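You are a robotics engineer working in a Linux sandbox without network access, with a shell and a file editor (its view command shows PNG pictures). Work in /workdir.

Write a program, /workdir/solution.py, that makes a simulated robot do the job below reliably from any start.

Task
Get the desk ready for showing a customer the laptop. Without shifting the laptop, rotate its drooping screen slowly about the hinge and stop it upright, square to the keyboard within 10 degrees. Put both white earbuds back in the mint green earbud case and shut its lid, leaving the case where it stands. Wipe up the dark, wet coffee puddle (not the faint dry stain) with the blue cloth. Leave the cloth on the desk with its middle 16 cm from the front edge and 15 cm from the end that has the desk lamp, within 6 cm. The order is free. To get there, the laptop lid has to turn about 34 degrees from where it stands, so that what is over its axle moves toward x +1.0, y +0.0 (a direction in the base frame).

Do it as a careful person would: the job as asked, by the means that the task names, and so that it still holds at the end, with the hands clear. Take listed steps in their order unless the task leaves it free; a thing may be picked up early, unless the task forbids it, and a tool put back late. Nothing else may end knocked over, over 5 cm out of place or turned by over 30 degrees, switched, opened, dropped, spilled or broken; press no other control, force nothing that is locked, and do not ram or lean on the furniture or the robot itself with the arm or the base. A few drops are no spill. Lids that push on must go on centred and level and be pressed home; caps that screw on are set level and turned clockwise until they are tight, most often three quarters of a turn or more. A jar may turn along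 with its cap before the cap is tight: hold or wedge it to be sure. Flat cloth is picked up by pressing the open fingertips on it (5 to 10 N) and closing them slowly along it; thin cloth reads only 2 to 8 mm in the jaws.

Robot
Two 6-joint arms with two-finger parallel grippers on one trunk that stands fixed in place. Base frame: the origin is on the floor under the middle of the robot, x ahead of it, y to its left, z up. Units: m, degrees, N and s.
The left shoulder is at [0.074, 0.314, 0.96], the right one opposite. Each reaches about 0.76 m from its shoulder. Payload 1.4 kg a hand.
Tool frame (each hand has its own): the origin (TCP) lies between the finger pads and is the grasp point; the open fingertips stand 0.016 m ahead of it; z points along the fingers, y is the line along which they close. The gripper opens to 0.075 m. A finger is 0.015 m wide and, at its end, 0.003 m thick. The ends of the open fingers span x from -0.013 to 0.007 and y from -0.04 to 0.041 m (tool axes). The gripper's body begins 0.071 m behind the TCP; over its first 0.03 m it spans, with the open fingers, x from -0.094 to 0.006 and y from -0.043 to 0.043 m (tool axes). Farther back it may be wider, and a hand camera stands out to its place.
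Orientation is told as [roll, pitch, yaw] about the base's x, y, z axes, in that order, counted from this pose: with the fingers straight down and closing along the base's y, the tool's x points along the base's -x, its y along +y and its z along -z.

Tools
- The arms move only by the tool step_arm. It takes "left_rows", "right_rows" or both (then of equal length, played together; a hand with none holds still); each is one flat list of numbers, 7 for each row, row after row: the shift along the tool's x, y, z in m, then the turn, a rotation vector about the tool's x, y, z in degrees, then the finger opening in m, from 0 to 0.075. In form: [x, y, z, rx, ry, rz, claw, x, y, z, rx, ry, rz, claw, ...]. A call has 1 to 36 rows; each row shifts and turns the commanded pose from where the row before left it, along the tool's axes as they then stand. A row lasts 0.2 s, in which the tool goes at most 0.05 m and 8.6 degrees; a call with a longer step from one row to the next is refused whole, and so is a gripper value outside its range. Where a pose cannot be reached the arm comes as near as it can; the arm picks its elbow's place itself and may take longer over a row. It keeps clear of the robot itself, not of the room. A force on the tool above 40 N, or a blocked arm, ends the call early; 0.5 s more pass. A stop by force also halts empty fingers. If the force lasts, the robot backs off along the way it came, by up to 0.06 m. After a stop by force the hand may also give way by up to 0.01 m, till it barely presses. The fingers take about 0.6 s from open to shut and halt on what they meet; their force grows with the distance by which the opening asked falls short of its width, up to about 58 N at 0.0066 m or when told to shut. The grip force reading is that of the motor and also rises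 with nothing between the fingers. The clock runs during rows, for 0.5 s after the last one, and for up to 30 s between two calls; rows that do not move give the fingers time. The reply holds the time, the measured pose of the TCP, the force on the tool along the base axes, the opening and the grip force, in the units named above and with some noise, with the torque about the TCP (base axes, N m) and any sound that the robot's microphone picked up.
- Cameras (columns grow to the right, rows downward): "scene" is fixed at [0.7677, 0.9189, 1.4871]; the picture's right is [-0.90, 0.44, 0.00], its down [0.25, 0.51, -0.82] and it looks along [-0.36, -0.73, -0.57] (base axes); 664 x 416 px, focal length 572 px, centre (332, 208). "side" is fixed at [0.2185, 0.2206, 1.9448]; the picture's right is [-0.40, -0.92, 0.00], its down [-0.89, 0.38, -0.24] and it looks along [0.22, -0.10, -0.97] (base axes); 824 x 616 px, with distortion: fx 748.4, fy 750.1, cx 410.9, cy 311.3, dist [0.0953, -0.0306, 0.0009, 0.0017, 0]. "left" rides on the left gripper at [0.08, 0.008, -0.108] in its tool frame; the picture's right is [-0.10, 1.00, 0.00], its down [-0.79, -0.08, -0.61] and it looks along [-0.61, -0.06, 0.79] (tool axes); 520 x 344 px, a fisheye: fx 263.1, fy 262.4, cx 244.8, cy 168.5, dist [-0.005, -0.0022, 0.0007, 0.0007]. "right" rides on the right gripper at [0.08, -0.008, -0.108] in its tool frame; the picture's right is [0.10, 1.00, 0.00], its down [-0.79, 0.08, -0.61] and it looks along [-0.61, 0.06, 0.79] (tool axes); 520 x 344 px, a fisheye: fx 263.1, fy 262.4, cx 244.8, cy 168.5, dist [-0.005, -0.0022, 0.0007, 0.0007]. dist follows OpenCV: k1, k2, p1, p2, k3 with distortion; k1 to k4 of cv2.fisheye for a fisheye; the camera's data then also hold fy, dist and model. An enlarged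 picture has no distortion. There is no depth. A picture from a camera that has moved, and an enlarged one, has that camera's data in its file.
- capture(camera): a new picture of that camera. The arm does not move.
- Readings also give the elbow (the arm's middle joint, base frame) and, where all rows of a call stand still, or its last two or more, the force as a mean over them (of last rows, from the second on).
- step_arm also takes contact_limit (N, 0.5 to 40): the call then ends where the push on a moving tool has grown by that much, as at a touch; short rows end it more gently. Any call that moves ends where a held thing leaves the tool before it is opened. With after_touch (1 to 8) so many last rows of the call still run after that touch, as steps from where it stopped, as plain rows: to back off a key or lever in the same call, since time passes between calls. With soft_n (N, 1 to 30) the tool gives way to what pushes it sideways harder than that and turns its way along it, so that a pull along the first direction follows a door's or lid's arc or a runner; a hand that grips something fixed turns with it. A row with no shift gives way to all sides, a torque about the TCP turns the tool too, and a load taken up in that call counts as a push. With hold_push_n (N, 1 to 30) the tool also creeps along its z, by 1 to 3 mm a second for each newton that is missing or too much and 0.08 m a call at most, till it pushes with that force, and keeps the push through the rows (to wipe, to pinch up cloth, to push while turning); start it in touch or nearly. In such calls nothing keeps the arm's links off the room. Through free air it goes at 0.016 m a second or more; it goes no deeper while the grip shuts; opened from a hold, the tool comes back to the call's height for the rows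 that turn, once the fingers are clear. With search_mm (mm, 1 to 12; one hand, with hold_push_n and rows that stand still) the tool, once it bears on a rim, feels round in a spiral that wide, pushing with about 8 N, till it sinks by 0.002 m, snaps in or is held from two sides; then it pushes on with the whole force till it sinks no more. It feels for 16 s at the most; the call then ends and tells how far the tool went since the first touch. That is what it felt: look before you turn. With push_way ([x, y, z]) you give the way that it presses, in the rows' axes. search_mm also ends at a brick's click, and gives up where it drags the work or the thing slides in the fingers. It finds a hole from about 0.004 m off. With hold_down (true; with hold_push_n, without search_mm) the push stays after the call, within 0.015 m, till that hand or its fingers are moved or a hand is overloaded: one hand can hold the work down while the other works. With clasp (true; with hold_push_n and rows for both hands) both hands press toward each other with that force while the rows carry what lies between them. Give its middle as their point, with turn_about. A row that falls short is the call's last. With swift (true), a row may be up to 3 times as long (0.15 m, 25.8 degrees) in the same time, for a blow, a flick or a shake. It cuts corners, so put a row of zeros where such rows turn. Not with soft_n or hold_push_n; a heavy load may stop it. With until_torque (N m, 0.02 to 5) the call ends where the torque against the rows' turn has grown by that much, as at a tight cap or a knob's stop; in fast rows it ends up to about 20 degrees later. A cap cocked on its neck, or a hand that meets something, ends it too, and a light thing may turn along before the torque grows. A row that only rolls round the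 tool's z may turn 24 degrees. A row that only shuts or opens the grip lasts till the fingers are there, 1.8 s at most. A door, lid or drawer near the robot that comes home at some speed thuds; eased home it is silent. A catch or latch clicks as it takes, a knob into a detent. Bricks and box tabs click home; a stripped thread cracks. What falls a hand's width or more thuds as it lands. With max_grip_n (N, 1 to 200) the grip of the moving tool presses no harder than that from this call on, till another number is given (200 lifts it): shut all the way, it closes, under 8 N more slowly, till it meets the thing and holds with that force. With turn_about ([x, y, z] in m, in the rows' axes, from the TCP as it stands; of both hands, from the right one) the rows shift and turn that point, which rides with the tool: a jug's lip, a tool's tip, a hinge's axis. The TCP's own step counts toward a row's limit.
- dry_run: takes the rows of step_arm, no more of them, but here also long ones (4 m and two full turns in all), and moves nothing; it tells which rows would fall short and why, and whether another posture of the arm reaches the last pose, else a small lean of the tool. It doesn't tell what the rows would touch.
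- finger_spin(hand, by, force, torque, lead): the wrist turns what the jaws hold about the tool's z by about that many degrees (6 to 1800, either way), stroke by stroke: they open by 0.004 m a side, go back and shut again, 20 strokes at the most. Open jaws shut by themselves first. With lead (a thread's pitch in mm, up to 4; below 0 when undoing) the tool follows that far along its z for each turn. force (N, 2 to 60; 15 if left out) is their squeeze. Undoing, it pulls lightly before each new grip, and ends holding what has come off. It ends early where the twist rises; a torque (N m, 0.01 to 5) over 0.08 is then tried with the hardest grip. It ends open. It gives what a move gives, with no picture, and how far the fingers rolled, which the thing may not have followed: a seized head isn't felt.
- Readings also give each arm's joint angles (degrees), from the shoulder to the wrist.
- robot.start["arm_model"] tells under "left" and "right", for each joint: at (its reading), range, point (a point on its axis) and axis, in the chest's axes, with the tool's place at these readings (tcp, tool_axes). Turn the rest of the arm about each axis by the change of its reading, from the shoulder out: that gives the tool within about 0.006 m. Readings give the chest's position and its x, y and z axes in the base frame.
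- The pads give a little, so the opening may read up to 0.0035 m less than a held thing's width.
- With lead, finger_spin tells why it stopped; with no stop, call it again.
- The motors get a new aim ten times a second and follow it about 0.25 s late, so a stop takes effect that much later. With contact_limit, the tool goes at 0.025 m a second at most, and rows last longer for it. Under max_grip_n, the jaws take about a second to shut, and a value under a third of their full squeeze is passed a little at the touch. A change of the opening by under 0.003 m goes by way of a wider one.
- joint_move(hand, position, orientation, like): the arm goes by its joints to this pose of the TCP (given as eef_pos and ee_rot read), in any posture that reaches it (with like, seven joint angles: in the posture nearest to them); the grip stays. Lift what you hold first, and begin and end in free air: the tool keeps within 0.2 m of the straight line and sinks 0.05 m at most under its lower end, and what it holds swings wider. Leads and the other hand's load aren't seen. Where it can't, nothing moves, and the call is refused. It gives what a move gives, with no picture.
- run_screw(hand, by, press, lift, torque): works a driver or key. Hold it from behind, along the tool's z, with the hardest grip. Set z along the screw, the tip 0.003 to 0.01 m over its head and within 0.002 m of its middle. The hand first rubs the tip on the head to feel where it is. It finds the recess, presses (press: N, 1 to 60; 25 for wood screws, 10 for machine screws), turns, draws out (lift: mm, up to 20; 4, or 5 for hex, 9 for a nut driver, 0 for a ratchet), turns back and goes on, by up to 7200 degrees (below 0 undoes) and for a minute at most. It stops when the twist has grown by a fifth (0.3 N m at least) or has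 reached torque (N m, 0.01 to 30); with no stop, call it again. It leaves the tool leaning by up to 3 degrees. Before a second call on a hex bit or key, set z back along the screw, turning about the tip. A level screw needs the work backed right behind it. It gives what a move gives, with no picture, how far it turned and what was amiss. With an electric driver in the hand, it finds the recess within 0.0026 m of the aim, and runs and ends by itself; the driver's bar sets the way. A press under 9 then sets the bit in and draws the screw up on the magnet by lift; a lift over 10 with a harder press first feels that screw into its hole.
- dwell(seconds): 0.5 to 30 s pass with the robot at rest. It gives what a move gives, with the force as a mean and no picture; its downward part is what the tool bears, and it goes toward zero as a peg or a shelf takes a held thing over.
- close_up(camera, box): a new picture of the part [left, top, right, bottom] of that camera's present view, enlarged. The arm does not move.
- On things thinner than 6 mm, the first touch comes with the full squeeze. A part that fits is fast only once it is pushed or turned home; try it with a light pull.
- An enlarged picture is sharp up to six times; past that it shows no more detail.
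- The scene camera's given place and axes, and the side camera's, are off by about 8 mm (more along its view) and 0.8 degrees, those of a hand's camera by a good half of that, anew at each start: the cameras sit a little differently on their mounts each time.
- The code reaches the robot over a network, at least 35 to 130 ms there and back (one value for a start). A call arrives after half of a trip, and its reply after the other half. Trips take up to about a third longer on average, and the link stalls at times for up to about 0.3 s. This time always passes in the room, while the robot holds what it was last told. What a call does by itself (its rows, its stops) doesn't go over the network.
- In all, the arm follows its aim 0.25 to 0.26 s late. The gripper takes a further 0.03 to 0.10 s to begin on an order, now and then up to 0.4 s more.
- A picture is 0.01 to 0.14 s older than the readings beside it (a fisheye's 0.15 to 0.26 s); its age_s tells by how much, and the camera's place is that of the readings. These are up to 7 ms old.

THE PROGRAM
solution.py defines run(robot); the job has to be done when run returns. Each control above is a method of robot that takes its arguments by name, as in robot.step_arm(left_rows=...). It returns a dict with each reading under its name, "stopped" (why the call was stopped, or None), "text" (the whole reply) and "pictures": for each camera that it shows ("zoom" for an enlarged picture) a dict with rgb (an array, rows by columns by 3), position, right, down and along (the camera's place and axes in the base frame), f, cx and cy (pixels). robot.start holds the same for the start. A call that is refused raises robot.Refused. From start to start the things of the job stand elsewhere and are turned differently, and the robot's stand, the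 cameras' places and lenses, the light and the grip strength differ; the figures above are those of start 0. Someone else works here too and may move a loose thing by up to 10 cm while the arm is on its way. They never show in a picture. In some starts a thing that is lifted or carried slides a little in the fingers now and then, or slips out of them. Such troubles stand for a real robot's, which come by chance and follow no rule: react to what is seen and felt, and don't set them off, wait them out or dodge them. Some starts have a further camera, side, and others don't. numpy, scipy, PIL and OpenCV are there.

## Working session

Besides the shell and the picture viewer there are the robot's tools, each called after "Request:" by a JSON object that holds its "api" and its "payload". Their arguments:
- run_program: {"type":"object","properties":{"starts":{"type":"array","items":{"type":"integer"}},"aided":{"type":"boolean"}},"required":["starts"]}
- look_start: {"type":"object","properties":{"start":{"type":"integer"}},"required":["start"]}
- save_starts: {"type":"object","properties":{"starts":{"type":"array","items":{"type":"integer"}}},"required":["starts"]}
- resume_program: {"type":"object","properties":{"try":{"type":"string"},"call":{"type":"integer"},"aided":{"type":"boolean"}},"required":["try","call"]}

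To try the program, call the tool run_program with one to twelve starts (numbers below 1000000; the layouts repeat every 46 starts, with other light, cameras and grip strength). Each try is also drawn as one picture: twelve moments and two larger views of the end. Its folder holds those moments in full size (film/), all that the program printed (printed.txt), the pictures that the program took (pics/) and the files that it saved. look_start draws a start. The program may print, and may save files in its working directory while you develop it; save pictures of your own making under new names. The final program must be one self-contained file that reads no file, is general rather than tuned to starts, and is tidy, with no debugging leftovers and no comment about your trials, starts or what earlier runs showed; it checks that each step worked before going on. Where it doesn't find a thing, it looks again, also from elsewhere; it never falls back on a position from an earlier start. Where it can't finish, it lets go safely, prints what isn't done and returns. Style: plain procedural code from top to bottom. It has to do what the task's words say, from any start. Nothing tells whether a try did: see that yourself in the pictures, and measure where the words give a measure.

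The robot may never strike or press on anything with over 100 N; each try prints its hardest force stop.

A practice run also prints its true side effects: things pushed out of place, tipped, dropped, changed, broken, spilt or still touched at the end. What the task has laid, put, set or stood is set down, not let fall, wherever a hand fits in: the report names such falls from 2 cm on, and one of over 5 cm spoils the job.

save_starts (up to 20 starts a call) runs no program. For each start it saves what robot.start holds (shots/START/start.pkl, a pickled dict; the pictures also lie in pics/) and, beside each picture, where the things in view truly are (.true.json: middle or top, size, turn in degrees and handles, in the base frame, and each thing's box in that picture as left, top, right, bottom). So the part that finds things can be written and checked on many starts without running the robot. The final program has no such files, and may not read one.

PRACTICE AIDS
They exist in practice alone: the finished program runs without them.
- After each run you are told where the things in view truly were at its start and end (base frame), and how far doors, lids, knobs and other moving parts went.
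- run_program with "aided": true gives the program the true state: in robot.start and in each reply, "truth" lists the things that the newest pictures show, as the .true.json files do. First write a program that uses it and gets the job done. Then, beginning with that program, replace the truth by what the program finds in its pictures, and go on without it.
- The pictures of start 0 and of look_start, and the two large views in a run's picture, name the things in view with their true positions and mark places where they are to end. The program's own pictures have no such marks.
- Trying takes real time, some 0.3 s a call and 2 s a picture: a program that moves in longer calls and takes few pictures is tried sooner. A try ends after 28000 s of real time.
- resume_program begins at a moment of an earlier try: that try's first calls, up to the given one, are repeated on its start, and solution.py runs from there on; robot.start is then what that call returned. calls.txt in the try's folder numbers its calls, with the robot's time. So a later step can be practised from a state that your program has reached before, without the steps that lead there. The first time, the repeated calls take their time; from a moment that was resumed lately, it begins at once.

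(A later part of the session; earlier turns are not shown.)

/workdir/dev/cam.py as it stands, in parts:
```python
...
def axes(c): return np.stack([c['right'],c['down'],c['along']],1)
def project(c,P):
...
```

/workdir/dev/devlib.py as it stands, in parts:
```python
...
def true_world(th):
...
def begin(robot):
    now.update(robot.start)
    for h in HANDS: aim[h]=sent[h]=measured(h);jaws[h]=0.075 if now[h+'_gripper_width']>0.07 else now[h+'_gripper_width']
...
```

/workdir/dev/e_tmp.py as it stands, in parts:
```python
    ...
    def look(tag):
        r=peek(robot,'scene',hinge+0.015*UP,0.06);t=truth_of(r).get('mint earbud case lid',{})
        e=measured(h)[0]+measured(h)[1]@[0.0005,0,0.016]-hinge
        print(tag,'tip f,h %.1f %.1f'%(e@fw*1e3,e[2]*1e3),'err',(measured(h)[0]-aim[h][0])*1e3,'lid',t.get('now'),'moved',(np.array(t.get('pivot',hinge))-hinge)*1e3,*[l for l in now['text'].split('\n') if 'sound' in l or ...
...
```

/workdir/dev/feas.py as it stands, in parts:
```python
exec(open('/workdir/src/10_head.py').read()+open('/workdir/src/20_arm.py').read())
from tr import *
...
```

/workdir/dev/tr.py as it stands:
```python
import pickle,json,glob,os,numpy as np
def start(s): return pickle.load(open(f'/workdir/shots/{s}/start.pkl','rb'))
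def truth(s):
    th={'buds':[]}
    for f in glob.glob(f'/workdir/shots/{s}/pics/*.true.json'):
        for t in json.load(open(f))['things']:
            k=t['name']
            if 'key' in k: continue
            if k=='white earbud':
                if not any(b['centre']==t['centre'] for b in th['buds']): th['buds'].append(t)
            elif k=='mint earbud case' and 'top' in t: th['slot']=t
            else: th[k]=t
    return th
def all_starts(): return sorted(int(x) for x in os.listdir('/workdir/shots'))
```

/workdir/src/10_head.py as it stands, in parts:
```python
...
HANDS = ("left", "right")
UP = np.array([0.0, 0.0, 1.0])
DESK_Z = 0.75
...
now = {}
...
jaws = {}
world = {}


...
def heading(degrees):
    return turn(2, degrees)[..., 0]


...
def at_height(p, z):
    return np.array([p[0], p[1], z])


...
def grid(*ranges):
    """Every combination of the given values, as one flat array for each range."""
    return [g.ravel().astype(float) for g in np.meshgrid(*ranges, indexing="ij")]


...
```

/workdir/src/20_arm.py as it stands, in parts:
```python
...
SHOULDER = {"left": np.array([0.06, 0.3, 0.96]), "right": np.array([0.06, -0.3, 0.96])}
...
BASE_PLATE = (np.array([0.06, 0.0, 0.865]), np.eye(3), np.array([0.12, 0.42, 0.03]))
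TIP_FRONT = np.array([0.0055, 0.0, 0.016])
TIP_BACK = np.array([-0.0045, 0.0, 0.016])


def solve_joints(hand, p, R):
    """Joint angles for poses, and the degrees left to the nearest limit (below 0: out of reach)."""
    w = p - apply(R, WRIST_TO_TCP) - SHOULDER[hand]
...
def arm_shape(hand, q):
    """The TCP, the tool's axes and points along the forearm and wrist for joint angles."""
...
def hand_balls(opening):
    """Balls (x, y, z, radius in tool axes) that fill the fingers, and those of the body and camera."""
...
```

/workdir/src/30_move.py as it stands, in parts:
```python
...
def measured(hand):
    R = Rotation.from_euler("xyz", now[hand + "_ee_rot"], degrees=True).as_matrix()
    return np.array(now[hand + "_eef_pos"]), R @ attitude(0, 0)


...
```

View /workdir/view/a.png

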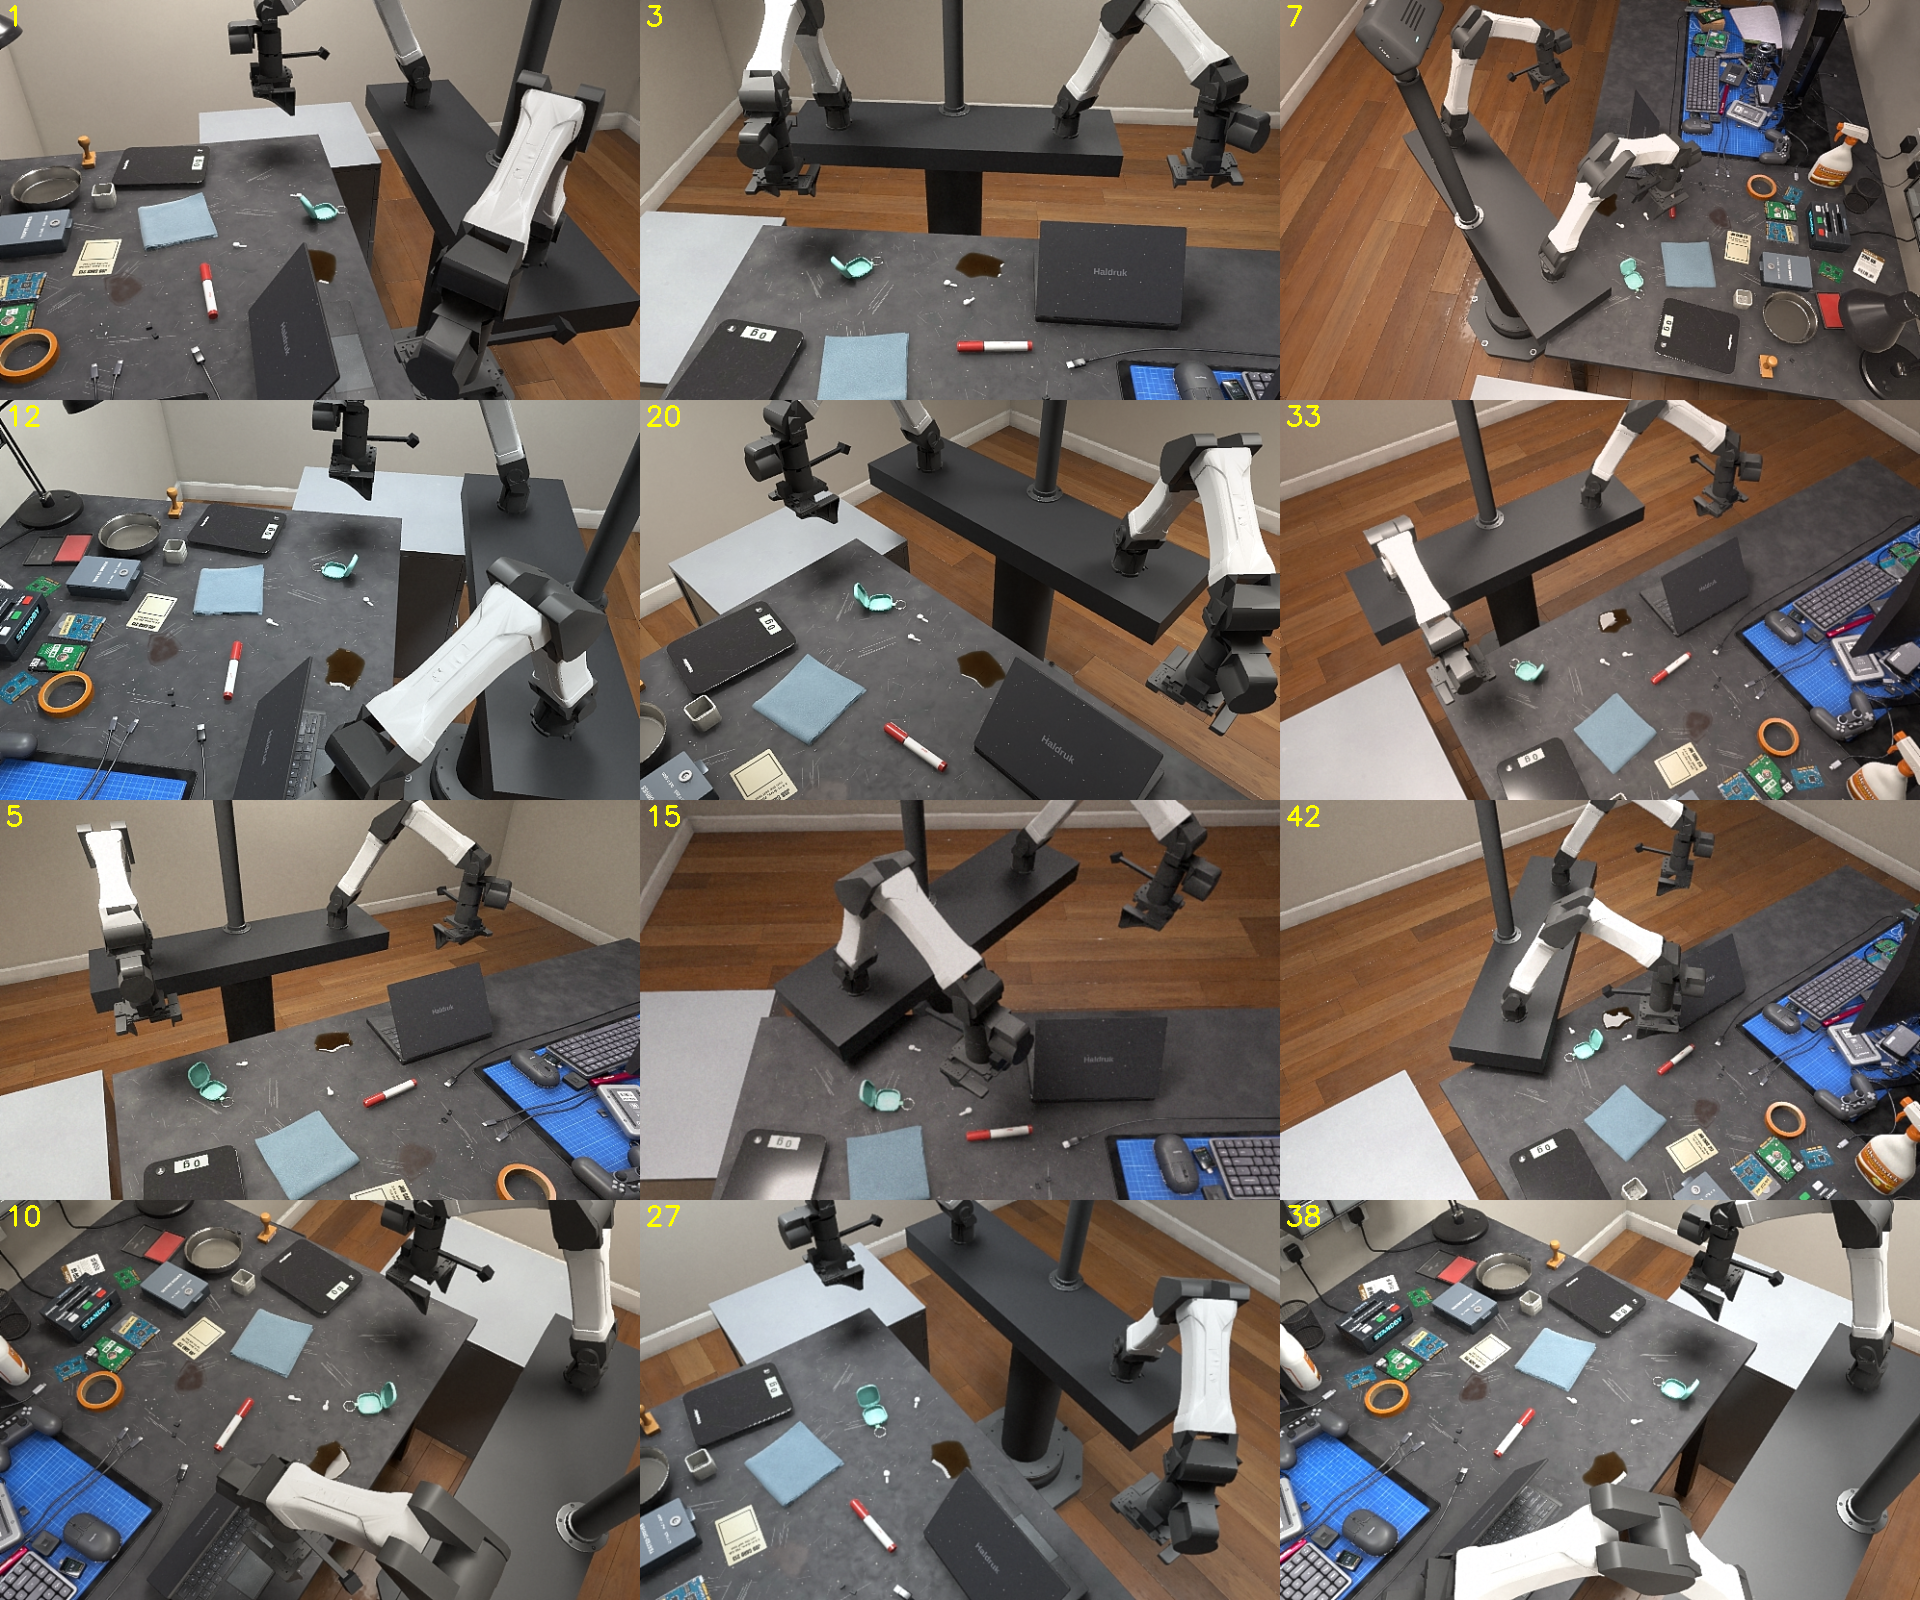

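View /workdir/view/b.png

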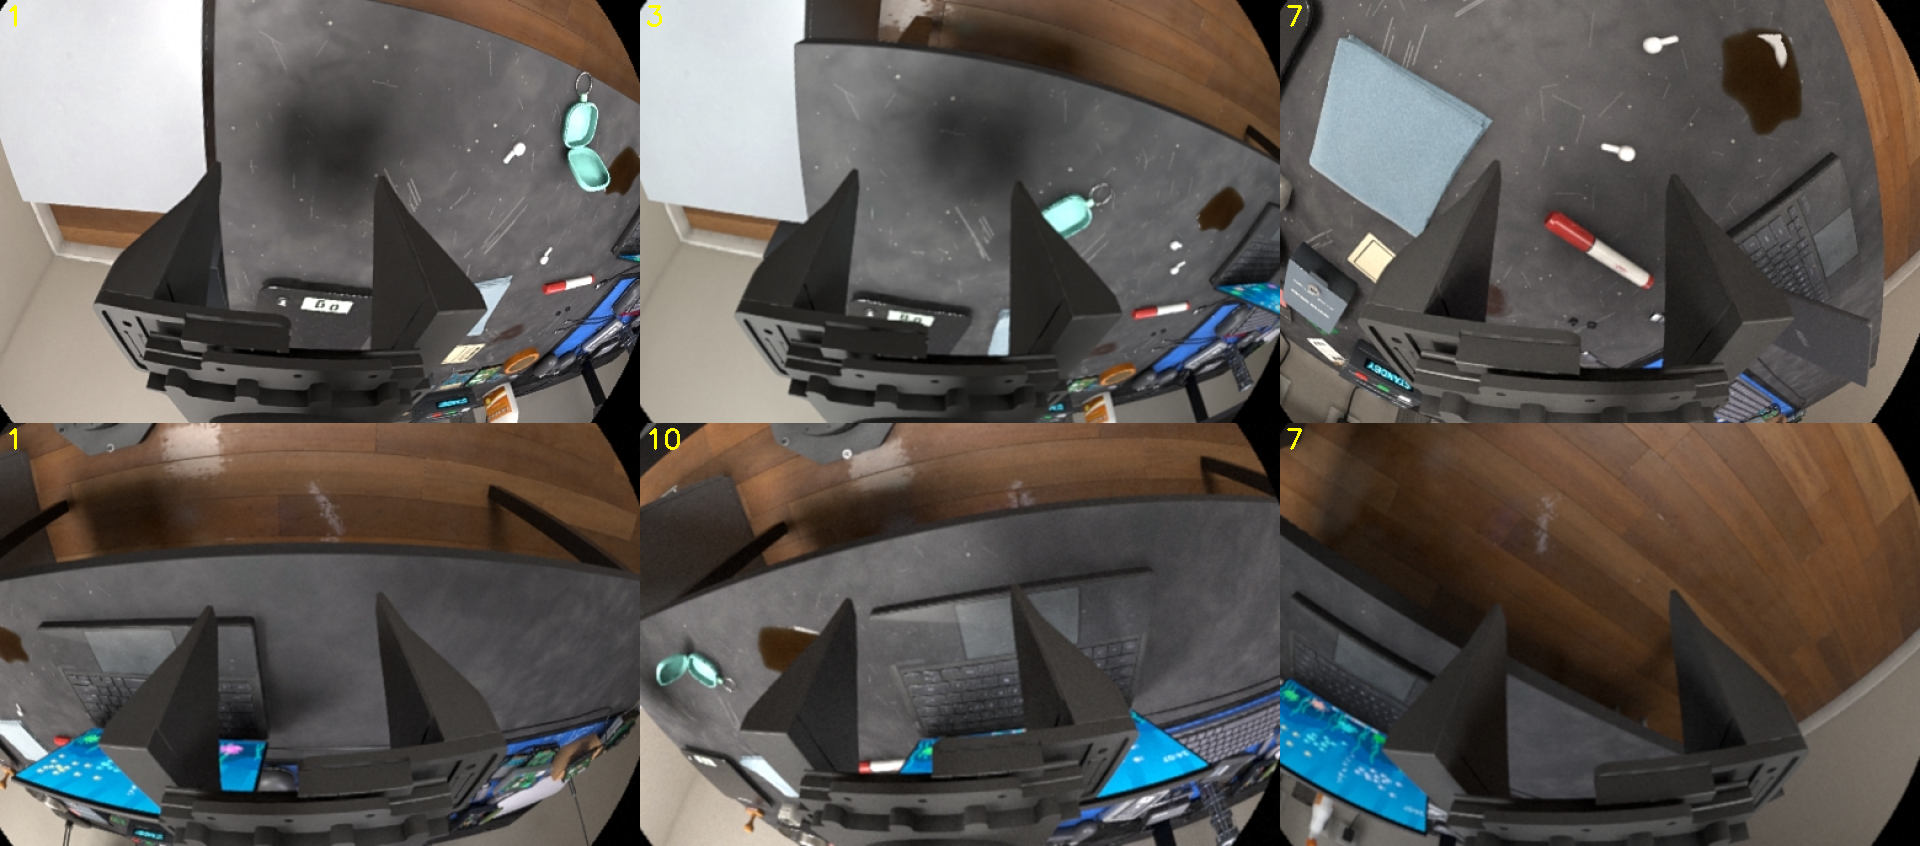

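```bash
cd /workdir
cat > dev/col1.py <<'E'
import sys;sys.path.insert(0,'/workdir/dev')
from tr import *;from cam import *
import collections
S=collections.defaultdict(list)
for s in all_starts():
    st=start(s);th=truth(s)
    if 'desk front corner' not in th: continue
    c=th['desk front corner'];yaw=np.radians(c['yaw']+90);R=np.array([[np.cos(yaw),-np.sin(yaw),0],[np.sin(yaw),np.cos(yaw),0],[0,0,1]])
    o=np.array(c['top'])+R@[-0.14,-0.27,0]
    for cam in('side','scene'):
        v=st['pictures'][cam];v={k:(np.array(x) if k in('position','right','down','along') else x) for k,x in v.items()}
        def samp(x,y,r,z=0):
            g=np.linspace(-r,r,7);P=o+np.stack(np.broadcast_arrays(x+g[:,None],y+g[None],z),-1).reshape(-1,3)@R.T
            uv=project(v,P).round().astype(int);H,W=v['rgb'].shape[:2]
            ok=(uv[:,0]>=0)&(uv[:,0]<W)&(uv[:,1]>=0)&(uv[:,1]<H)
            return np.median(v['rgb'][uv[ok,1],uv[ok,0]],0) if ok.mean()>0.9 else np.full(3,np.nan)
        d=samp(0.22,0.42,0.08)
        S[cam,'desk abs'].append(np.r_[d.mean(),(d[0]-d[1])/d.sum()*3,(d[2]-d[1])/d.sum()*3])
        for n,a in dict(cloth=(0.38,0.335,0.03),puddle=(0.105,0.53,0.015),stain=(0.44,0.5,0.008),floor=(-0.07,0.75,0.02),desk2=(0.05,1.0,0.03),desk3=(0.15,0.08,0.04),box=(0.62,0.34,0.03,0.03),mat=(0.42,0.74,0.01),cab=(0.2,-0.12,0.03)).items():
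            q=samp(*a)/d;S[cam,n].append(np.r_[q.mean(),(q[0]-q[1])/q.mean(),(q[2]-q[1])/q.mean()])
for k,a in S.items():
    a=np.array(a);a=a[~np.isnan(a).any(1)]
    print(k,len(a),*[np.percentile(a[:,i],[5,20,50,80,95]).round(2) for i in range(3)])
print(start(0)['pictures']['side'].keys(),start(0)['pictures']['left'].keys())
E
python3 dev/col1.py
python3 - <<'E'
import sys;sys.path.insert(0,'/workdir/dev')
from tr import *
np.set_printoptions(precision=3,suppress=True)
for s in range(46):
    th=truth(s);c=th['desk front corner'];yaw=np.radians(c['yaw']+90);R=np.array([[np.cos(yaw),-np.sin(yaw),0],[np.sin(yaw),np.cos(yaw),0],[0,0,1]])
    o=np.array(c['top'])+R@[-0.14,-0.27,0];f=lambda p:((np.array(p)-o)@R)[:2]
    print(s,o[:2],'case',f(th['slot']['top']) if 'slot' in th else None,'buds',*[f(b['centre']) for b in th['buds']])
E
```

```text
('side', 'desk abs') 56 [ 94.33 107.33 114.67 120.67 124.67] [-0.03  0.    0.03  0.04  0.08] [-0.06 -0.03  0.    0.02  0.04]
('side', 'cloth') 56 [1.46 1.5  1.54 1.59 1.62] [-0.18 -0.18 -0.17 -0.17 -0.16] [0.07 0.07 0.08 0.09 0.1 ]
('side', 'puddle') 56 [0.3  0.31 0.32 0.33 0.34] [0.47 0.5  0.53 0.55 0.56] [-0.62 -0.6  -0.58 -0.55 -0.53]
('side', 'stain') 56 [0.78 0.86 0.87 0.9  0.94] [-0.    0.    0.01  0.02  0.07] [-0.03 -0.01 -0.    0.    0.02]
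('side', 'floor') 56 [0.8  0.84 0.91 1.04 1.38] [0.11 0.21 0.29 0.32 0.35] [-0.27 -0.25 -0.2  -0.14 -0.07]
('side', 'desk2') 48 [0.55 0.63 0.68 0.73 0.79] [-0.03 -0.01 -0.    0.    0.02] [-0.03 -0.02 -0.    0.01  0.02]
('side', 'desk3') 56 [0.49 0.53 0.63 0.93 1.2 ] [-0.02 -0.01  0.01  0.02  0.03] [-0.05 -0.02 -0.01  0.    0.02]
('side', 'box') 42 [1.17 1.31 1.35 1.39 1.43] [-0.1  -0.09 -0.08 -0.07 -0.06] [0.04 0.05 0.06 0.07 0.07]
('side', 'mat') 54 [0.75 0.76 0.78 0.8  0.83] [-0.02 -0.01 -0.    0.01  0.01] [-0.    0.    0.02  0.03  0.04]
('side', 'cab') 45 [0.32 0.43 1.81 2.09 2.18] [-0.04 -0.03 -0.02 -0.01  0.02] [-0.04 -0.03 -0.    0.02  0.03]
('scene', 'desk abs') 56 [ 99.58 105.33 111.5  118.67 127.67] [-0.03 -0.01  0.02  0.04  0.07] [-0.04 -0.02  0.    0.02  0.04]
('scene', 'cloth') 56 [1.55 1.61 1.66 1.71 1.81] [-0.18 -0.17 -0.16 -0.15 -0.14] [0.06 0.07 0.07 0.08 0.09]
('scene', 'puddle') 56 [0.27 0.29 0.32 0.57 1.69] [-0.01  0.01  0.54  0.6   0.66] [-0.67 -0.62 -0.58 -0.04  0.03]
('scene', 'stain') 45 [0.8  0.87 0.9  0.99 1.01] [-0.01  0.    0.01  0.03  0.06] [-0.03 -0.02 -0.    0.01  0.01]
('scene', 'floor') 51 [0.44 0.76 0.93 1.01 1.09] [-0.02  0.09  0.34  0.37  0.43] [-0.36 -0.34 -0.28 -0.06 -0.01]
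('scene', 'desk2') 34 [0.53 0.55 0.67 0.8  0.92] [-0.02 -0.02 -0.01  0.    0.01] [-0.07  0.    0.02  0.04  0.07]
('scene', 'desk3') 56 [0.51 0.6  0.69 0.92 1.06] [-0.02 -0.01  0.    0.01  0.03] [-0.02 -0.01 -0.    0.01  0.02]
('scene', 'box') 24 [0.85 1.12 1.37 1.44 1.52] [-0.1  -0.09 -0.08 -0.03  0.  ] [-0.01  0.02  0.05  0.06  0.07]
('scene', 'mat') 32 [0.79 0.81 0.83 0.86 0.88] [-0.01 -0.01 -0.    0.    0.01] [-0.    0.    0.01  0.02  0.03]
('scene', 'cab') 53 [0.36 1.85 1.95 1.99 2.05] [-0.04 -0.04 -0.03 -0.03 -0.  ] [-0.02 -0.    0.01  0.01  0.02]
dict_keys(['position', 'right', 'down', 'along', 'f', 'cx', 'cy', 'fy', 'dist', 'model', 'age_s', 'rgb']) dict_keys(['position', 'right', 'down', 'along', 'f', 'cx', 'cy', 'fy', 'dist', 'model', 'age_s', 'rgb'])
0 [ 0.36 -0.37] case [0.122 0.39 ] buds [0.052 0.317] [0.273 0.405]
1 [ 0.31 -0.37] case [0.055 0.362] buds [0.106 0.285] [0.249 0.439]
2 [ 0.31 -0.37] case [0.073 0.258] buds [0.205 0.352] [0.24  0.491]
3 [ 0.36 -0.42] case [0.135 0.266] buds [0.163 0.465] [0.207 0.507]
4 [ 0.31 -0.37] case [0.049 0.308] buds [0.083 0.384] [0.233 0.472]
5 [ 0.36 -0.42] case [0.155 0.205] buds [0.092 0.287] [0.255 0.442]
6 [ 0.36 -0.37] case [0.148 0.311] buds [0.011 0.346] [0.274 0.435]
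7 [-0.078 -0.446] case [0.221 0.252] buds [0.157 0.441] [0.238 0.488]
8 [ 0.31 -0.37] case [0.193 0.345] buds [0.094 0.293] [0.246 0.479]
9 [ 0.31 -0.37] case [0.129 0.247] buds [0.091 0.36 ] [0.134 0.431]
10 [ 0.31 -0.42] case [0.099 0.357] buds [0.177 0.411] [0.246 0.435]
11 [ 0.26 -0.37] case [0.216 0.275] buds [0.067 0.314] [0.229 0.451]
12 [ 0.31 -0.37] case [0.152 0.243] buds [0.065 0.333] [0.264 0.423]
13 [ 0.31 -0.37] case [0.036 0.33 ] buds [0.181 0.312] [0.238 0.488]
14 [ 0.31 -0.37] case [0.127 0.246] buds [0.133 0.412] [0.2   0.506]
15 [-0.113 -0.481] case [0.235 0.326] buds [0.104 0.38 ] [0.265 0.493]
16 [ 0.31 -0.37] case [0.087 0.249] buds [0.023 0.338] [0.145 0.416]
17 [ 0.31 -0.47] case [0.093 0.335] buds [0.117 0.438] [0.227 0.515]
18 [ 0.36 -0.32] case [0.169 0.216] buds [0.051 0.394] [0.261 0.472]
19 [ 0.31 -0.37] case [0.032 0.352] buds [0.169 0.339] [0.223 0.412]
20 [ 0.31 -0.32] case [0.121 0.239] buds [0.087 0.34 ] [0.14  0.369]
21 [ 0.31 -0.32] case [0.232 0.365] buds [0.166 0.42 ] [0.252 0.49 ]
22 [ 0.31 -0.37] case [0.078 0.343] buds [0.118 0.417] [0.251 0.516]
23 [ 0.31 -0.37] case [0.196 0.3  ] buds [0.163 0.452] [0.259 0.495]
24 [ 0.26 -0.37] case [0.189 0.275] buds [0.066 0.356] [0.186 0.462]
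25 [ 0.31 -0.32] case [0.129 0.408] buds [0.188 0.427] [0.23  0.476]
26 [ 0.31 -0.37] case [0.131 0.27 ] buds [0.03  0.283] [0.257 0.488]
27 [ 0.36 -0.32] case [0.176 0.332] buds [0.078 0.354] [0.236 0.482]
28 [ 0.26 -0.32] case [0.075 0.332] buds [0.088 0.386] [0.191 0.422]
29 [ 0.31 -0.47] case [0.214 0.306] buds [0.09  0.283] [0.17  0.486]
30 [ 0.31 -0.37] case [0.069 0.277] buds [0.083 0.356] [0.244 0.482]
31 [ 0.26 -0.37] case [0.033 0.407] buds [0.139 0.416] [0.171 0.463]
32 [ 0.31 -0.32] case [0.066 0.303] buds [0.146 0.447] [0.193 0.513]
33 [ 0.31 -0.37] case [0.111 0.23 ] buds [0.202 0.423] [0.215 0.488]
34 [ 0.36 -0.37] case [0.176 0.237] buds [0.133 0.435] [0.262 0.481]
35 [ 0.31 -0.42] case [0.061 0.33 ] buds [0.167 0.408] [0.189 0.478]
36 [ 0.31 -0.32] case [0.167 0.33 ] buds [0.096 0.418] [0.258 0.509]
37 [ 0.31 -0.32] case [0.062 0.269] buds [0.095 0.389] [0.153 0.458]
38 [ 0.31 -0.37] case [0.094 0.255] buds [0.115 0.378] [0.27  0.416]
39 [ 0.26 -0.37] case [0.152 0.315] buds [0.109 0.388] [0.22  0.405]
40 [ 0.31 -0.37] case [0.07  0.394] buds [0.139 0.41 ] [0.21  0.508]
41 [ 0.31 -0.37] case [0.09  0.242] buds [0.085 0.333] [0.263 0.477]
42 [-0.113 -0.481] case [0.145 0.371] buds [0.064 0.384] [0.176 0.498]
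43 [ 0.36 -0.37] case [0.108 0.294] buds [0.192 0.325] [0.237 0.373]
44 [ 0.31 -0.32] case [0.079 0.271] buds [0.183 0.396] [0.209 0.445]
45 [ 0.36 -0.37] case [0.156 0.291] buds [0.134 0.426] [0.226 0.447]
```

```bash
cd /workdir && cat > src/40_sight.py <<'E'


# ---------------------------------------------------------------- pictures

def project(view, points):
    """Pixel positions of points; far outside the picture for those that the camera cannot see."""
    x, y, z = np.moveaxis((points - view["position"]) @ view["axes"], -1, 0)
    k = view.get("dist", np.zeros(5))
    if view.get("model") == "fisheye":
        r = np.hypot(x, y) + 1e-9
        angle = np.arctan2(r, z)
        scale = angle * np.polyval([k[3], k[2], k[1], k[0], 1], angle ** 2) / r
        a, b, visible = x * scale, y * scale, angle < 1.0
    else:
        a, b = x / np.maximum(z, 1e-3), y / np.maximum(z, 1e-3)
        r2 = a * a + b * b
        scale, visible = np.polyval([k[4], k[1], k[0], 1], r2), (z > 1e-3) & (r2 < 1.2)
        a, b = (a * scale + 2 * k[2] * a * b + k[3] * (r2 + 2 * a * a),
                b * scale + 2 * k[3] * a * b + k[2] * (r2 + 2 * b * b))
    pixels = np.stack([view["f"] * a + view["cx"], view.get("fy", view["f"]) * b + view["cy"]], -1)
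    return np.where(visible[..., None], pixels, -9999.0)


def rays(view, pixels):
    """Unit directions in which pixels look."""
    K = np.array([[view["f"], 0, view["cx"]], [0, view.get("fy", view["f"]), view["cy"]], [0, 0, 1.0]])
    undistort = cv2.fisheye.undistortPoints if view.get("model") == "fisheye" else cv2.undistortPoints
    flat = undistort(np.array(pixels, float).reshape(-1, 1, 2), K, np.array(view.get("dist", np.zeros(5)), float))
    d = np.column_stack([flat[:, 0], np.ones(len(flat))]) @ view["axes"].T
    return d / np.linalg.norm(d, axis=1, keepdims=True)


def on_level(eye, point, z):
    """Where the line of sight from the eye through a point meets a height."""
    return eye + (point - eye) * (z - eye[2]) / (point[..., 2:] - eye[2])


def box_corners(middle, axes, half):
    return middle + (np.array(list(itertools.product((-1, 1), repeat=3))) * half) @ axes.T


def cover(mask, view, points):
    """Mark the outline of a convex body in a mask."""
    pixels = project(view, points)
    pixels = pixels[pixels[:, 0] > -9999]
    if len(pixels) > 2:
        cv2.fillConvexPoly(mask, cv2.convexHull(np.round(pixels).astype(np.int32)), 1)


def own_parts(view):
    """The pixels in which the robot sees itself."""
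    mask = np.zeros(view["rgb"].shape[:2], np.uint8)
    ring = heading(np.arange(0, 360, 30)) @ view["axes"].T
    for y in np.linspace(-0.35, 0.35, 6):
        cover(mask, view, box_corners(BASE_PLATE[0] + [0, y, 0], np.eye(3), np.array([0.13, 0.08, 0.04])))
    for hand in HANDS:
        p, R = measured(hand)
        fingers, body = hand_balls(now[hand + "_gripper_width"])
        if hand == view["camera"]:
            for side in (-1, 1):
                shape = FINGER_OUTLINE + [0, now[hand + "_gripper_width"] / 2, 0]
                for part in (shape[:8], shape[4:]):
                    cover(mask, view, p + (part * [1, side, 1]) @ R.T)
            for y in np.linspace(-0.06, 0.06, 7):
                cover(mask, view, box_corners(p + R @ [-0.04, y, -0.085], R, np.array([0.05, 0.012, 0.042])))
            continue
        links = np.vstack([SHOULDER[hand] - 0.05 * UP, arm_shape(hand, solve_joints(hand, p, R)[0])[2]])
        for a, b in zip(links, links[1:]):
            cover(mask, view, np.vstack([a + 0.06 * ring, b + 0.06 * ring]))
        for ball in np.vstack([fingers, body]):
            cover(mask, view, p + R @ ball[:3] + (ball[3] + 0.015) * ring)
    return mask


def read_picture(camera, picture):
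    """A view: the camera's data, and for each pixel its brightness and colour against the grey desk."""
    view = dict(picture, camera=camera, axes=np.column_stack([picture[k] for k in ("right", "down", "along")]))
    view["position"] = np.array(picture["position"], float)
    if camera in HANDS:
        view["position"] += measured(camera)[1] @ mount.get(camera, np.zeros(3))
    view["clear"] = 1 - own_parts(view)
    rgb = picture["rgb"].astype(np.float32) + 3
    level = rgb.mean(-1)
    grey = (np.ptp(rgb, axis=-1) < 0.16 * level) & (level > 45) & (level < 190) & (view["clear"] > 0)
    rgb /= np.median(rgb[grey], 0) if grey.any() else 100
    level = rgb.mean(-1)
    red, blue = ((rgb[..., i] - rgb[..., 1]) / (level + 0.04) for i in (0, 2))
    view["layers"] = np.dstack([level, red, blue, view["clear"]]).astype(np.float32)
    return view


def capture(robot, camera):
    reply = robot.capture(camera=camera)
    now.update(reply)
    lenses[camera] = reply["pictures"][camera]
    return read_picture(camera, lenses[camera])


def close_up(robot, camera, at, half):
    """An enlarged view of the surroundings of a point, or None where the camera does not look that way."""
    lens = dict(lenses[camera], axes=np.column_stack([lenses[camera][k] for k in ("right", "down", "along")]))
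    if camera in HANDS:
        p, R = measured(camera)
        lens.update(position=p + R @ camera_in_hand[camera][0], axes=R @ camera_in_hand[camera][1])
    size = np.array(lens["rgb"].shape[1::-1])
    middle = project(lens, at)
    if not np.all((middle > 0) & (middle < size)):
        return None
    shape = np.ones(2) if camera in HANDS else size / size[1]
    reach = shape * min(half * lens["f"] / np.linalg.norm(at - lens["position"]), size[1] / 2 - 1)
    middle = np.clip(middle, reach, size - reach)
    reply = robot.close_up(camera=camera, box=[int(v) for v in (*(middle - reach), *(middle + reach))])
    now.update(reply)
    return read_picture(camera, reply["pictures"]["zoom"])


def sample(view, points):
    """Brightness, redness, blueness and whether the sight is clear, at points in space."""
    pixels = project(view, points).astype(np.float32)
    flat = pixels.reshape(-1, pixels.shape[-2], 2)
    values = cv2.remap(view["layers"], flat[..., 0], flat[..., 1], cv2.INTER_LINEAR).reshape(pixels.shape[:-1] + (4,))
    return values[..., 0], values[..., 1], values[..., 2], values[..., 3] > 0.99


def level_points(origin, yaw, xs, ys, z=DESK_Z):
    """A level grid of points, with rows along the yaw and columns to its left."""
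    return at_height(origin, z) + xs[:, None, None] * heading(yaw) + ys[None, :, None] * heading(yaw + 90)


def blobs(mask, least):
    """The connected parts of a mask that have some least number of pixels, largest first."""
    count, labels, stats, _ = cv2.connectedComponentsWithStats(mask.astype(np.uint8))
    areas = stats[:, cv2.CC_STAT_AREA]
    return [labels == i for i in sorted(range(1, count), key=lambda i: -areas[i]) if areas[i] >= least]
E
python3 - <<'E'
s=open('/workdir/src/10_head.py').read()
s=s.replace("world = {}\n","lenses = {}\ncamera_in_hand = {}\nmount = {}\nworld = {}\n")
open('/workdir/src/10_head.py','w').write(s)
s=open('/workdir/src/20_arm.py').read()
s=s.replace("TIP_BACK = np.array([-0.0045, 0.0, 0.016])\n","""TIP_BACK = np.array([-0.0045, 0.0, 0.016])
FINGER_OUTLINE = np.array([(x, y, z) for z, xs, ys in ((0.017, (-0.006, 0.007), (-0.001, 0.004)),
                                                       (-0.008, (-0.035, 0.008), (-0.001, 0.009)),
                                                       (-0.05, (-0.08, 0.009), (-0.001, 0.03))) for x in xs for y in ys])
""")
open('/workdir/src/20_arm.py','w').write(s)
E
cat > dev/off.py <<'E'
# offline harness: from off import * ; S = the solution's library
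import sys,types,glob,numpy as np,cv2
sys.path.insert(0,'/workdir/dev')
from tr import *
np.set_printoptions(precision=4,suppress=True,linewidth=200)
S=types.ModuleType('S');exec(compile(''.join(open(f).read() for f in sorted(glob.glob('/workdir/src/*.py')))+open('/workdir/dev/devlib.py').read(),'S','exec'),S.__dict__)
def reset():
    for d in(S.now,S.aim,S.sent,S.jaws,S.world,S.mount,S.lenses,S.camera_in_hand): d.clear()
def load(s,cams=('side','scene','left','right')):
    reset();st=start(s);S.begin(types.SimpleNamespace(start=st))
    return {c:S.read_picture(c,st['pictures'][c]) for c in cams},S.true_world(truth(s)),truth(s)
def sheet(ims,cols,out='/workdir/view/a.png',w=None):
    if w: ims=[cv2.resize(i,(w,int(w*i.shape[0]/i.shape[1])),interpolation=cv2.INTER_AREA if i.shape[1]>w else cv2.INTER_CUBIC) for i in ims]
    h=max(i.shape[0] for i in ims);w=max(i.shape[1] for i in ims)
    ims=[np.pad(i,((0,h-i.shape[0]),(0,w-i.shape[1]),(0,0))) for i in ims]
    while len(ims)%cols: ims.append(np.zeros_like(ims[0]))
    cv2.imwrite(out,np.vstack([np.hstack(ims[i:i+cols]) for i in range(0,len(ims),cols)])[:,:,::-1])
def label(im,t): im=np.ascontiguousarray(im);cv2.putText(im,str(t),(4,20),0,0.6,(255,255,0),2);return im
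def outline(im,mask,c=(255,0,0)):
    im=np.ascontiguousarray(im).copy();cv2.drawContours(im,cv2.findContours(mask.astype(np.uint8),cv2.RETR_LIST,cv2.CHAIN_APPROX_NONE)[0],-1,c,1);return im
E
cat > dev/t1.py <<'E'
from off import *
V,W,th=load(7)
ims=[outline(v['rgb'],1-v['clear']) for v in V.values()]
# mean hand picture over all starts with gradient
for h in('left','right'):
    V,W,th=load(3);v=V[h];im=cv2.resize(v['rgb'][100:300,120:400],None,fx=3,fy=3,interpolation=cv2.INTER_CUBIC)
    m=cv2.resize(1-v['clear'][100:300,120:400],None,fx=3,fy=3,interpolation=cv2.INTER_NEAREST)
    ims.append(outline((255*(im/255)**0.6).astype(np.uint8),m))
sheet(ims,2,w=800)
E
cd dev && python3 t1.py
```

```text
(no output)
```

View /workdir/view/a.png

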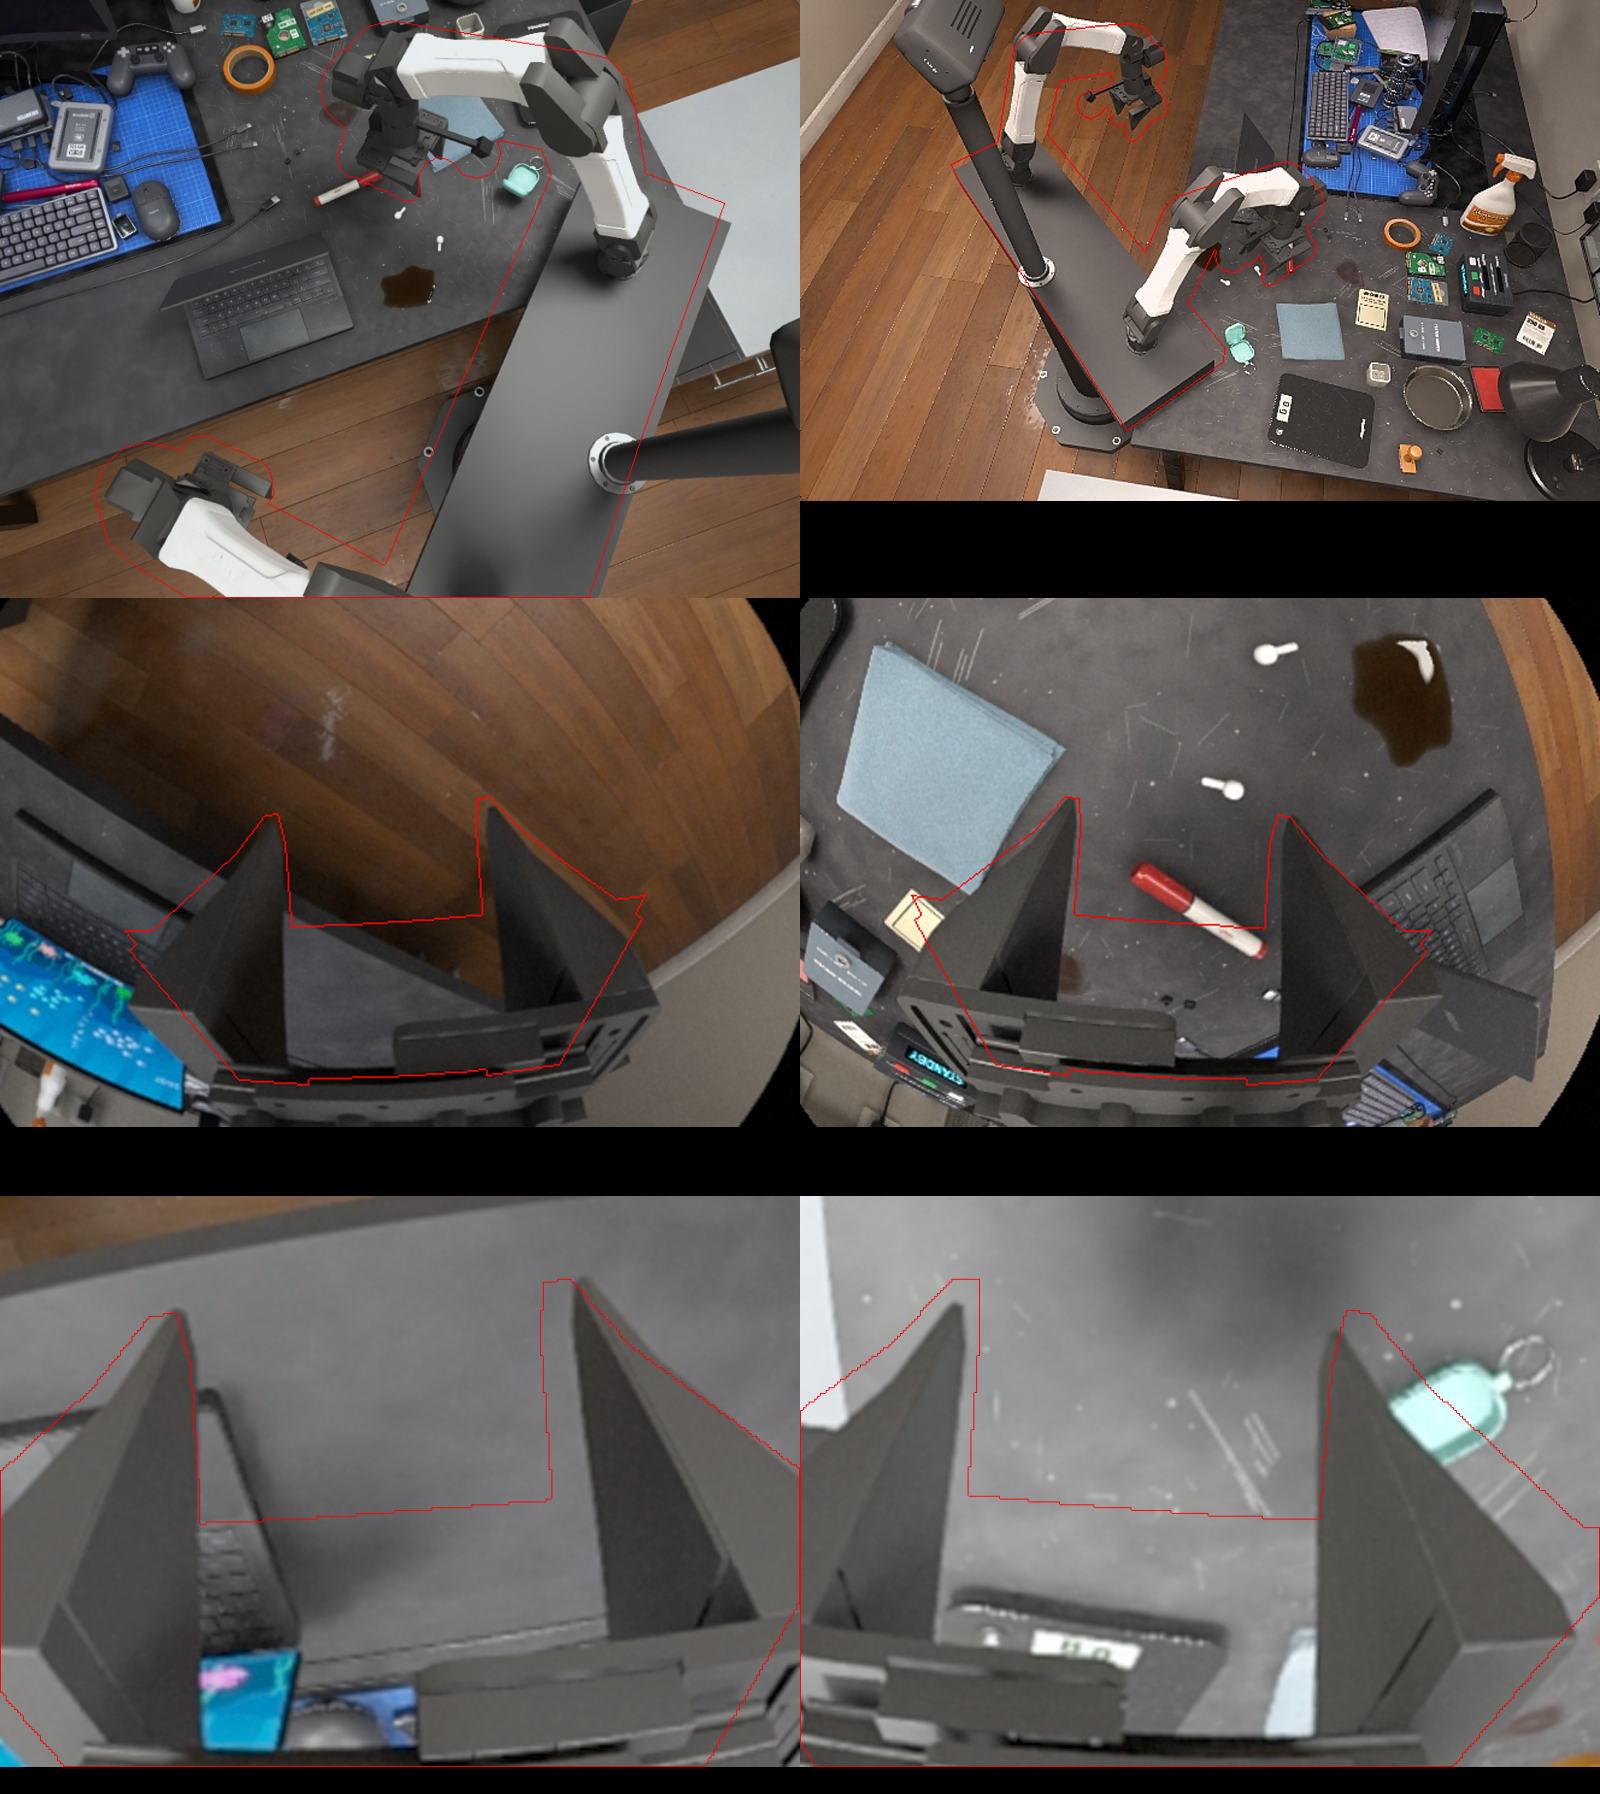

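```bash
cd /workdir && python3 - <<'E'
s=open('/workdir/src/40_sight.py').read()
s=s.replace('''            for y in np.linspace(-0.06, 0.06, 7):
                cover(mask, view, box_corners(p + R @ [-0.04, y, -0.085], R, np.array([0.05, 0.012, 0.042])))
''','''            mask[max(int(project(view, p + R @ [0.007, 0, -0.05])[1]), 0):] = 1
''')
open('/workdir/src/40_sight.py','w').write(s)
E
cat > dev/t2.py <<'E'
from off import *
from scipy.optimize import minimize
def lines(g,w):
    # g: tip x, tip z, inner slope, back tip x, outer y0, outer slope, crease slope
    t=np.linspace(0.002,0.02,14)[:,None]
    crease=np.array([g[0],0,0.016])+t*[0,g[5],-1]
    back=np.array([g[1],0,0.016])+t*[-g[2],0,-1]
    outer=np.array([g[0],g[3],0.016])+t*[0,g[4],-1]
    L=np.stack([crease,back,outer])+[0,w/2,0]
    return np.concatenate([L,L*[1,-1,1]])
def prep(v,h):
    lg=np.log(cv2.GaussianBlur(v['layers'][...,0],(0,0),0.7)+0.05)
    return cv2.Sobel(lg,cv2.CV_32F,1,0),cv2.Sobel(lg,cv2.CV_32F,0,1)
def score(v,G,p,R,L,offs):
    P=p+L@R.T
    uv0=S.project(v,P);d=uv0[:,-1]-uv0[:,0];n=d[:,::-1]*[1,-1]/np.linalg.norm(d,axis=1,keepdims=True)
    uv=S.project(v,P[None]-(offs@R.T)[:,None,None]).astype(np.float32).reshape(len(offs),-1,2)
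    gx,gy=(cv2.remap(g,uv[...,0],uv[...,1],cv2.INTER_LINEAR).reshape(len(offs),6,-1) for g in G)
    return np.sqrt(np.abs(gx*n[:,:1]+gy*n[:,1:])).mean(-1)
D=[]
for s in all_starts():
    V,W,th=load(s,('left','right'))
    for h in V: D.append((s,h,{k:x for k,x in V[h].items() if k not in('layers','clear')},prep(V[h],h),*S.measured(h),S.now[h+'_gripper_width']))
g=np.array([0.006,-0.005,1.11,0.003,0.16,0.0])
a,b,c=S.grid(np.arange(-10,10.1,0.5),np.arange(-10,10.1,0.5),np.arange(-9,9.1,3))
for it in range(3):
    O=[];Q=[]
    for s,h,v,G,p,R,w in D:
        offs=np.stack([a,b,c],-1)*1e-3@(R.T@v['axes']).T
        sc=score(v,G,p,R,lines(g,w),offs).mean(-1);O.append(offs[sc.argmax()]);Q.append(sc.max())
    O=np.array(O);cam=np.array([o@(d[5].T@d[2]['axes']) for o,d in zip(O,D)])
    print('mean',O.mean(0)*1e3,'std cam',cam.std(0)*1e3,'mean cam',cam[::2].mean(0)*1e3,cam[1::2].mean(0)*1e3,np.percentile(Q,[0,10,50]))
    O-=O.mean(0)
    sc=np.array([1e-3,1e-3,0.1,1e-3,0.05,0.05])
    f=lambda x:-np.mean([score(v,G,p,R,lines(g+x*sc,w),o[None]).mean() for (s,h,v,G,p,R,w),o in zip(D,O)])
    r=minimize(f,np.zeros(6),method='Powell',options=dict(xtol=0.05,ftol=1e-3));g=g+r.x*sc;print(g,r.fun)
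ims=[]
for i in list(np.argsort(Q)[:6])+[0,1]:
    s,h,v,G,p,R,w=D[i];k=4
    im=cv2.resize((255*(v['rgb'][110:210,140:350]/255)**0.6).astype(np.uint8),None,fx=k,fy=k,interpolation=cv2.INTER_CUBIC)
    for u in S.project(v,p+(lines(g,w)-O[i])@R.T).reshape(-1,2): cv2.circle(im,(int((u[0]+.5-140)*k),int((u[1]+.5-110)*k)),1,(255,0,0),-1)
    ims.append(label(im,f'{s} {h} {Q[i]:.2f}'))
sheet(ims,2)
E
cd dev && time python3 t2.py
```

```text
mean [-0.15    0.6281  3.726 ] std cam [3.166  3.1801 4.8438] mean cam [ 0.4464 -2.1875  4.1251] [ 0.9375 -2.0982  1.9823] [0.6129 0.8657 1.0226]
[ 0.0025 -0.004   0.9017  0.0049  0.2026 -0.2731] -0.9686229394124934
mean [0.0177 0.766  0.7251] std cam [3.1853 3.2603 4.9562] mean cam [ 0.375  -0.2589  1.2322] [ 1.2678 -0.5893 -0.0534] [0.7088 0.9713 1.1716]
[ 0.0025 -0.004   0.9014  0.005   0.1899 -0.2303] -0.9511671540432599
mean [0.1205 0.7344 0.1266] std cam [3.1443 3.2521 4.9096] mean cam [0.3304 0.1965 0.4822] [ 1.25   -0.4732 -0.3749] [0.6836 0.9604 1.1672]
[ 0.0026 -0.0046  0.8758  0.005   0.1891 -0.2209] -0.954916070203119
real	1m11.685s
user	1m4.090s
sys	0m10.337s
```

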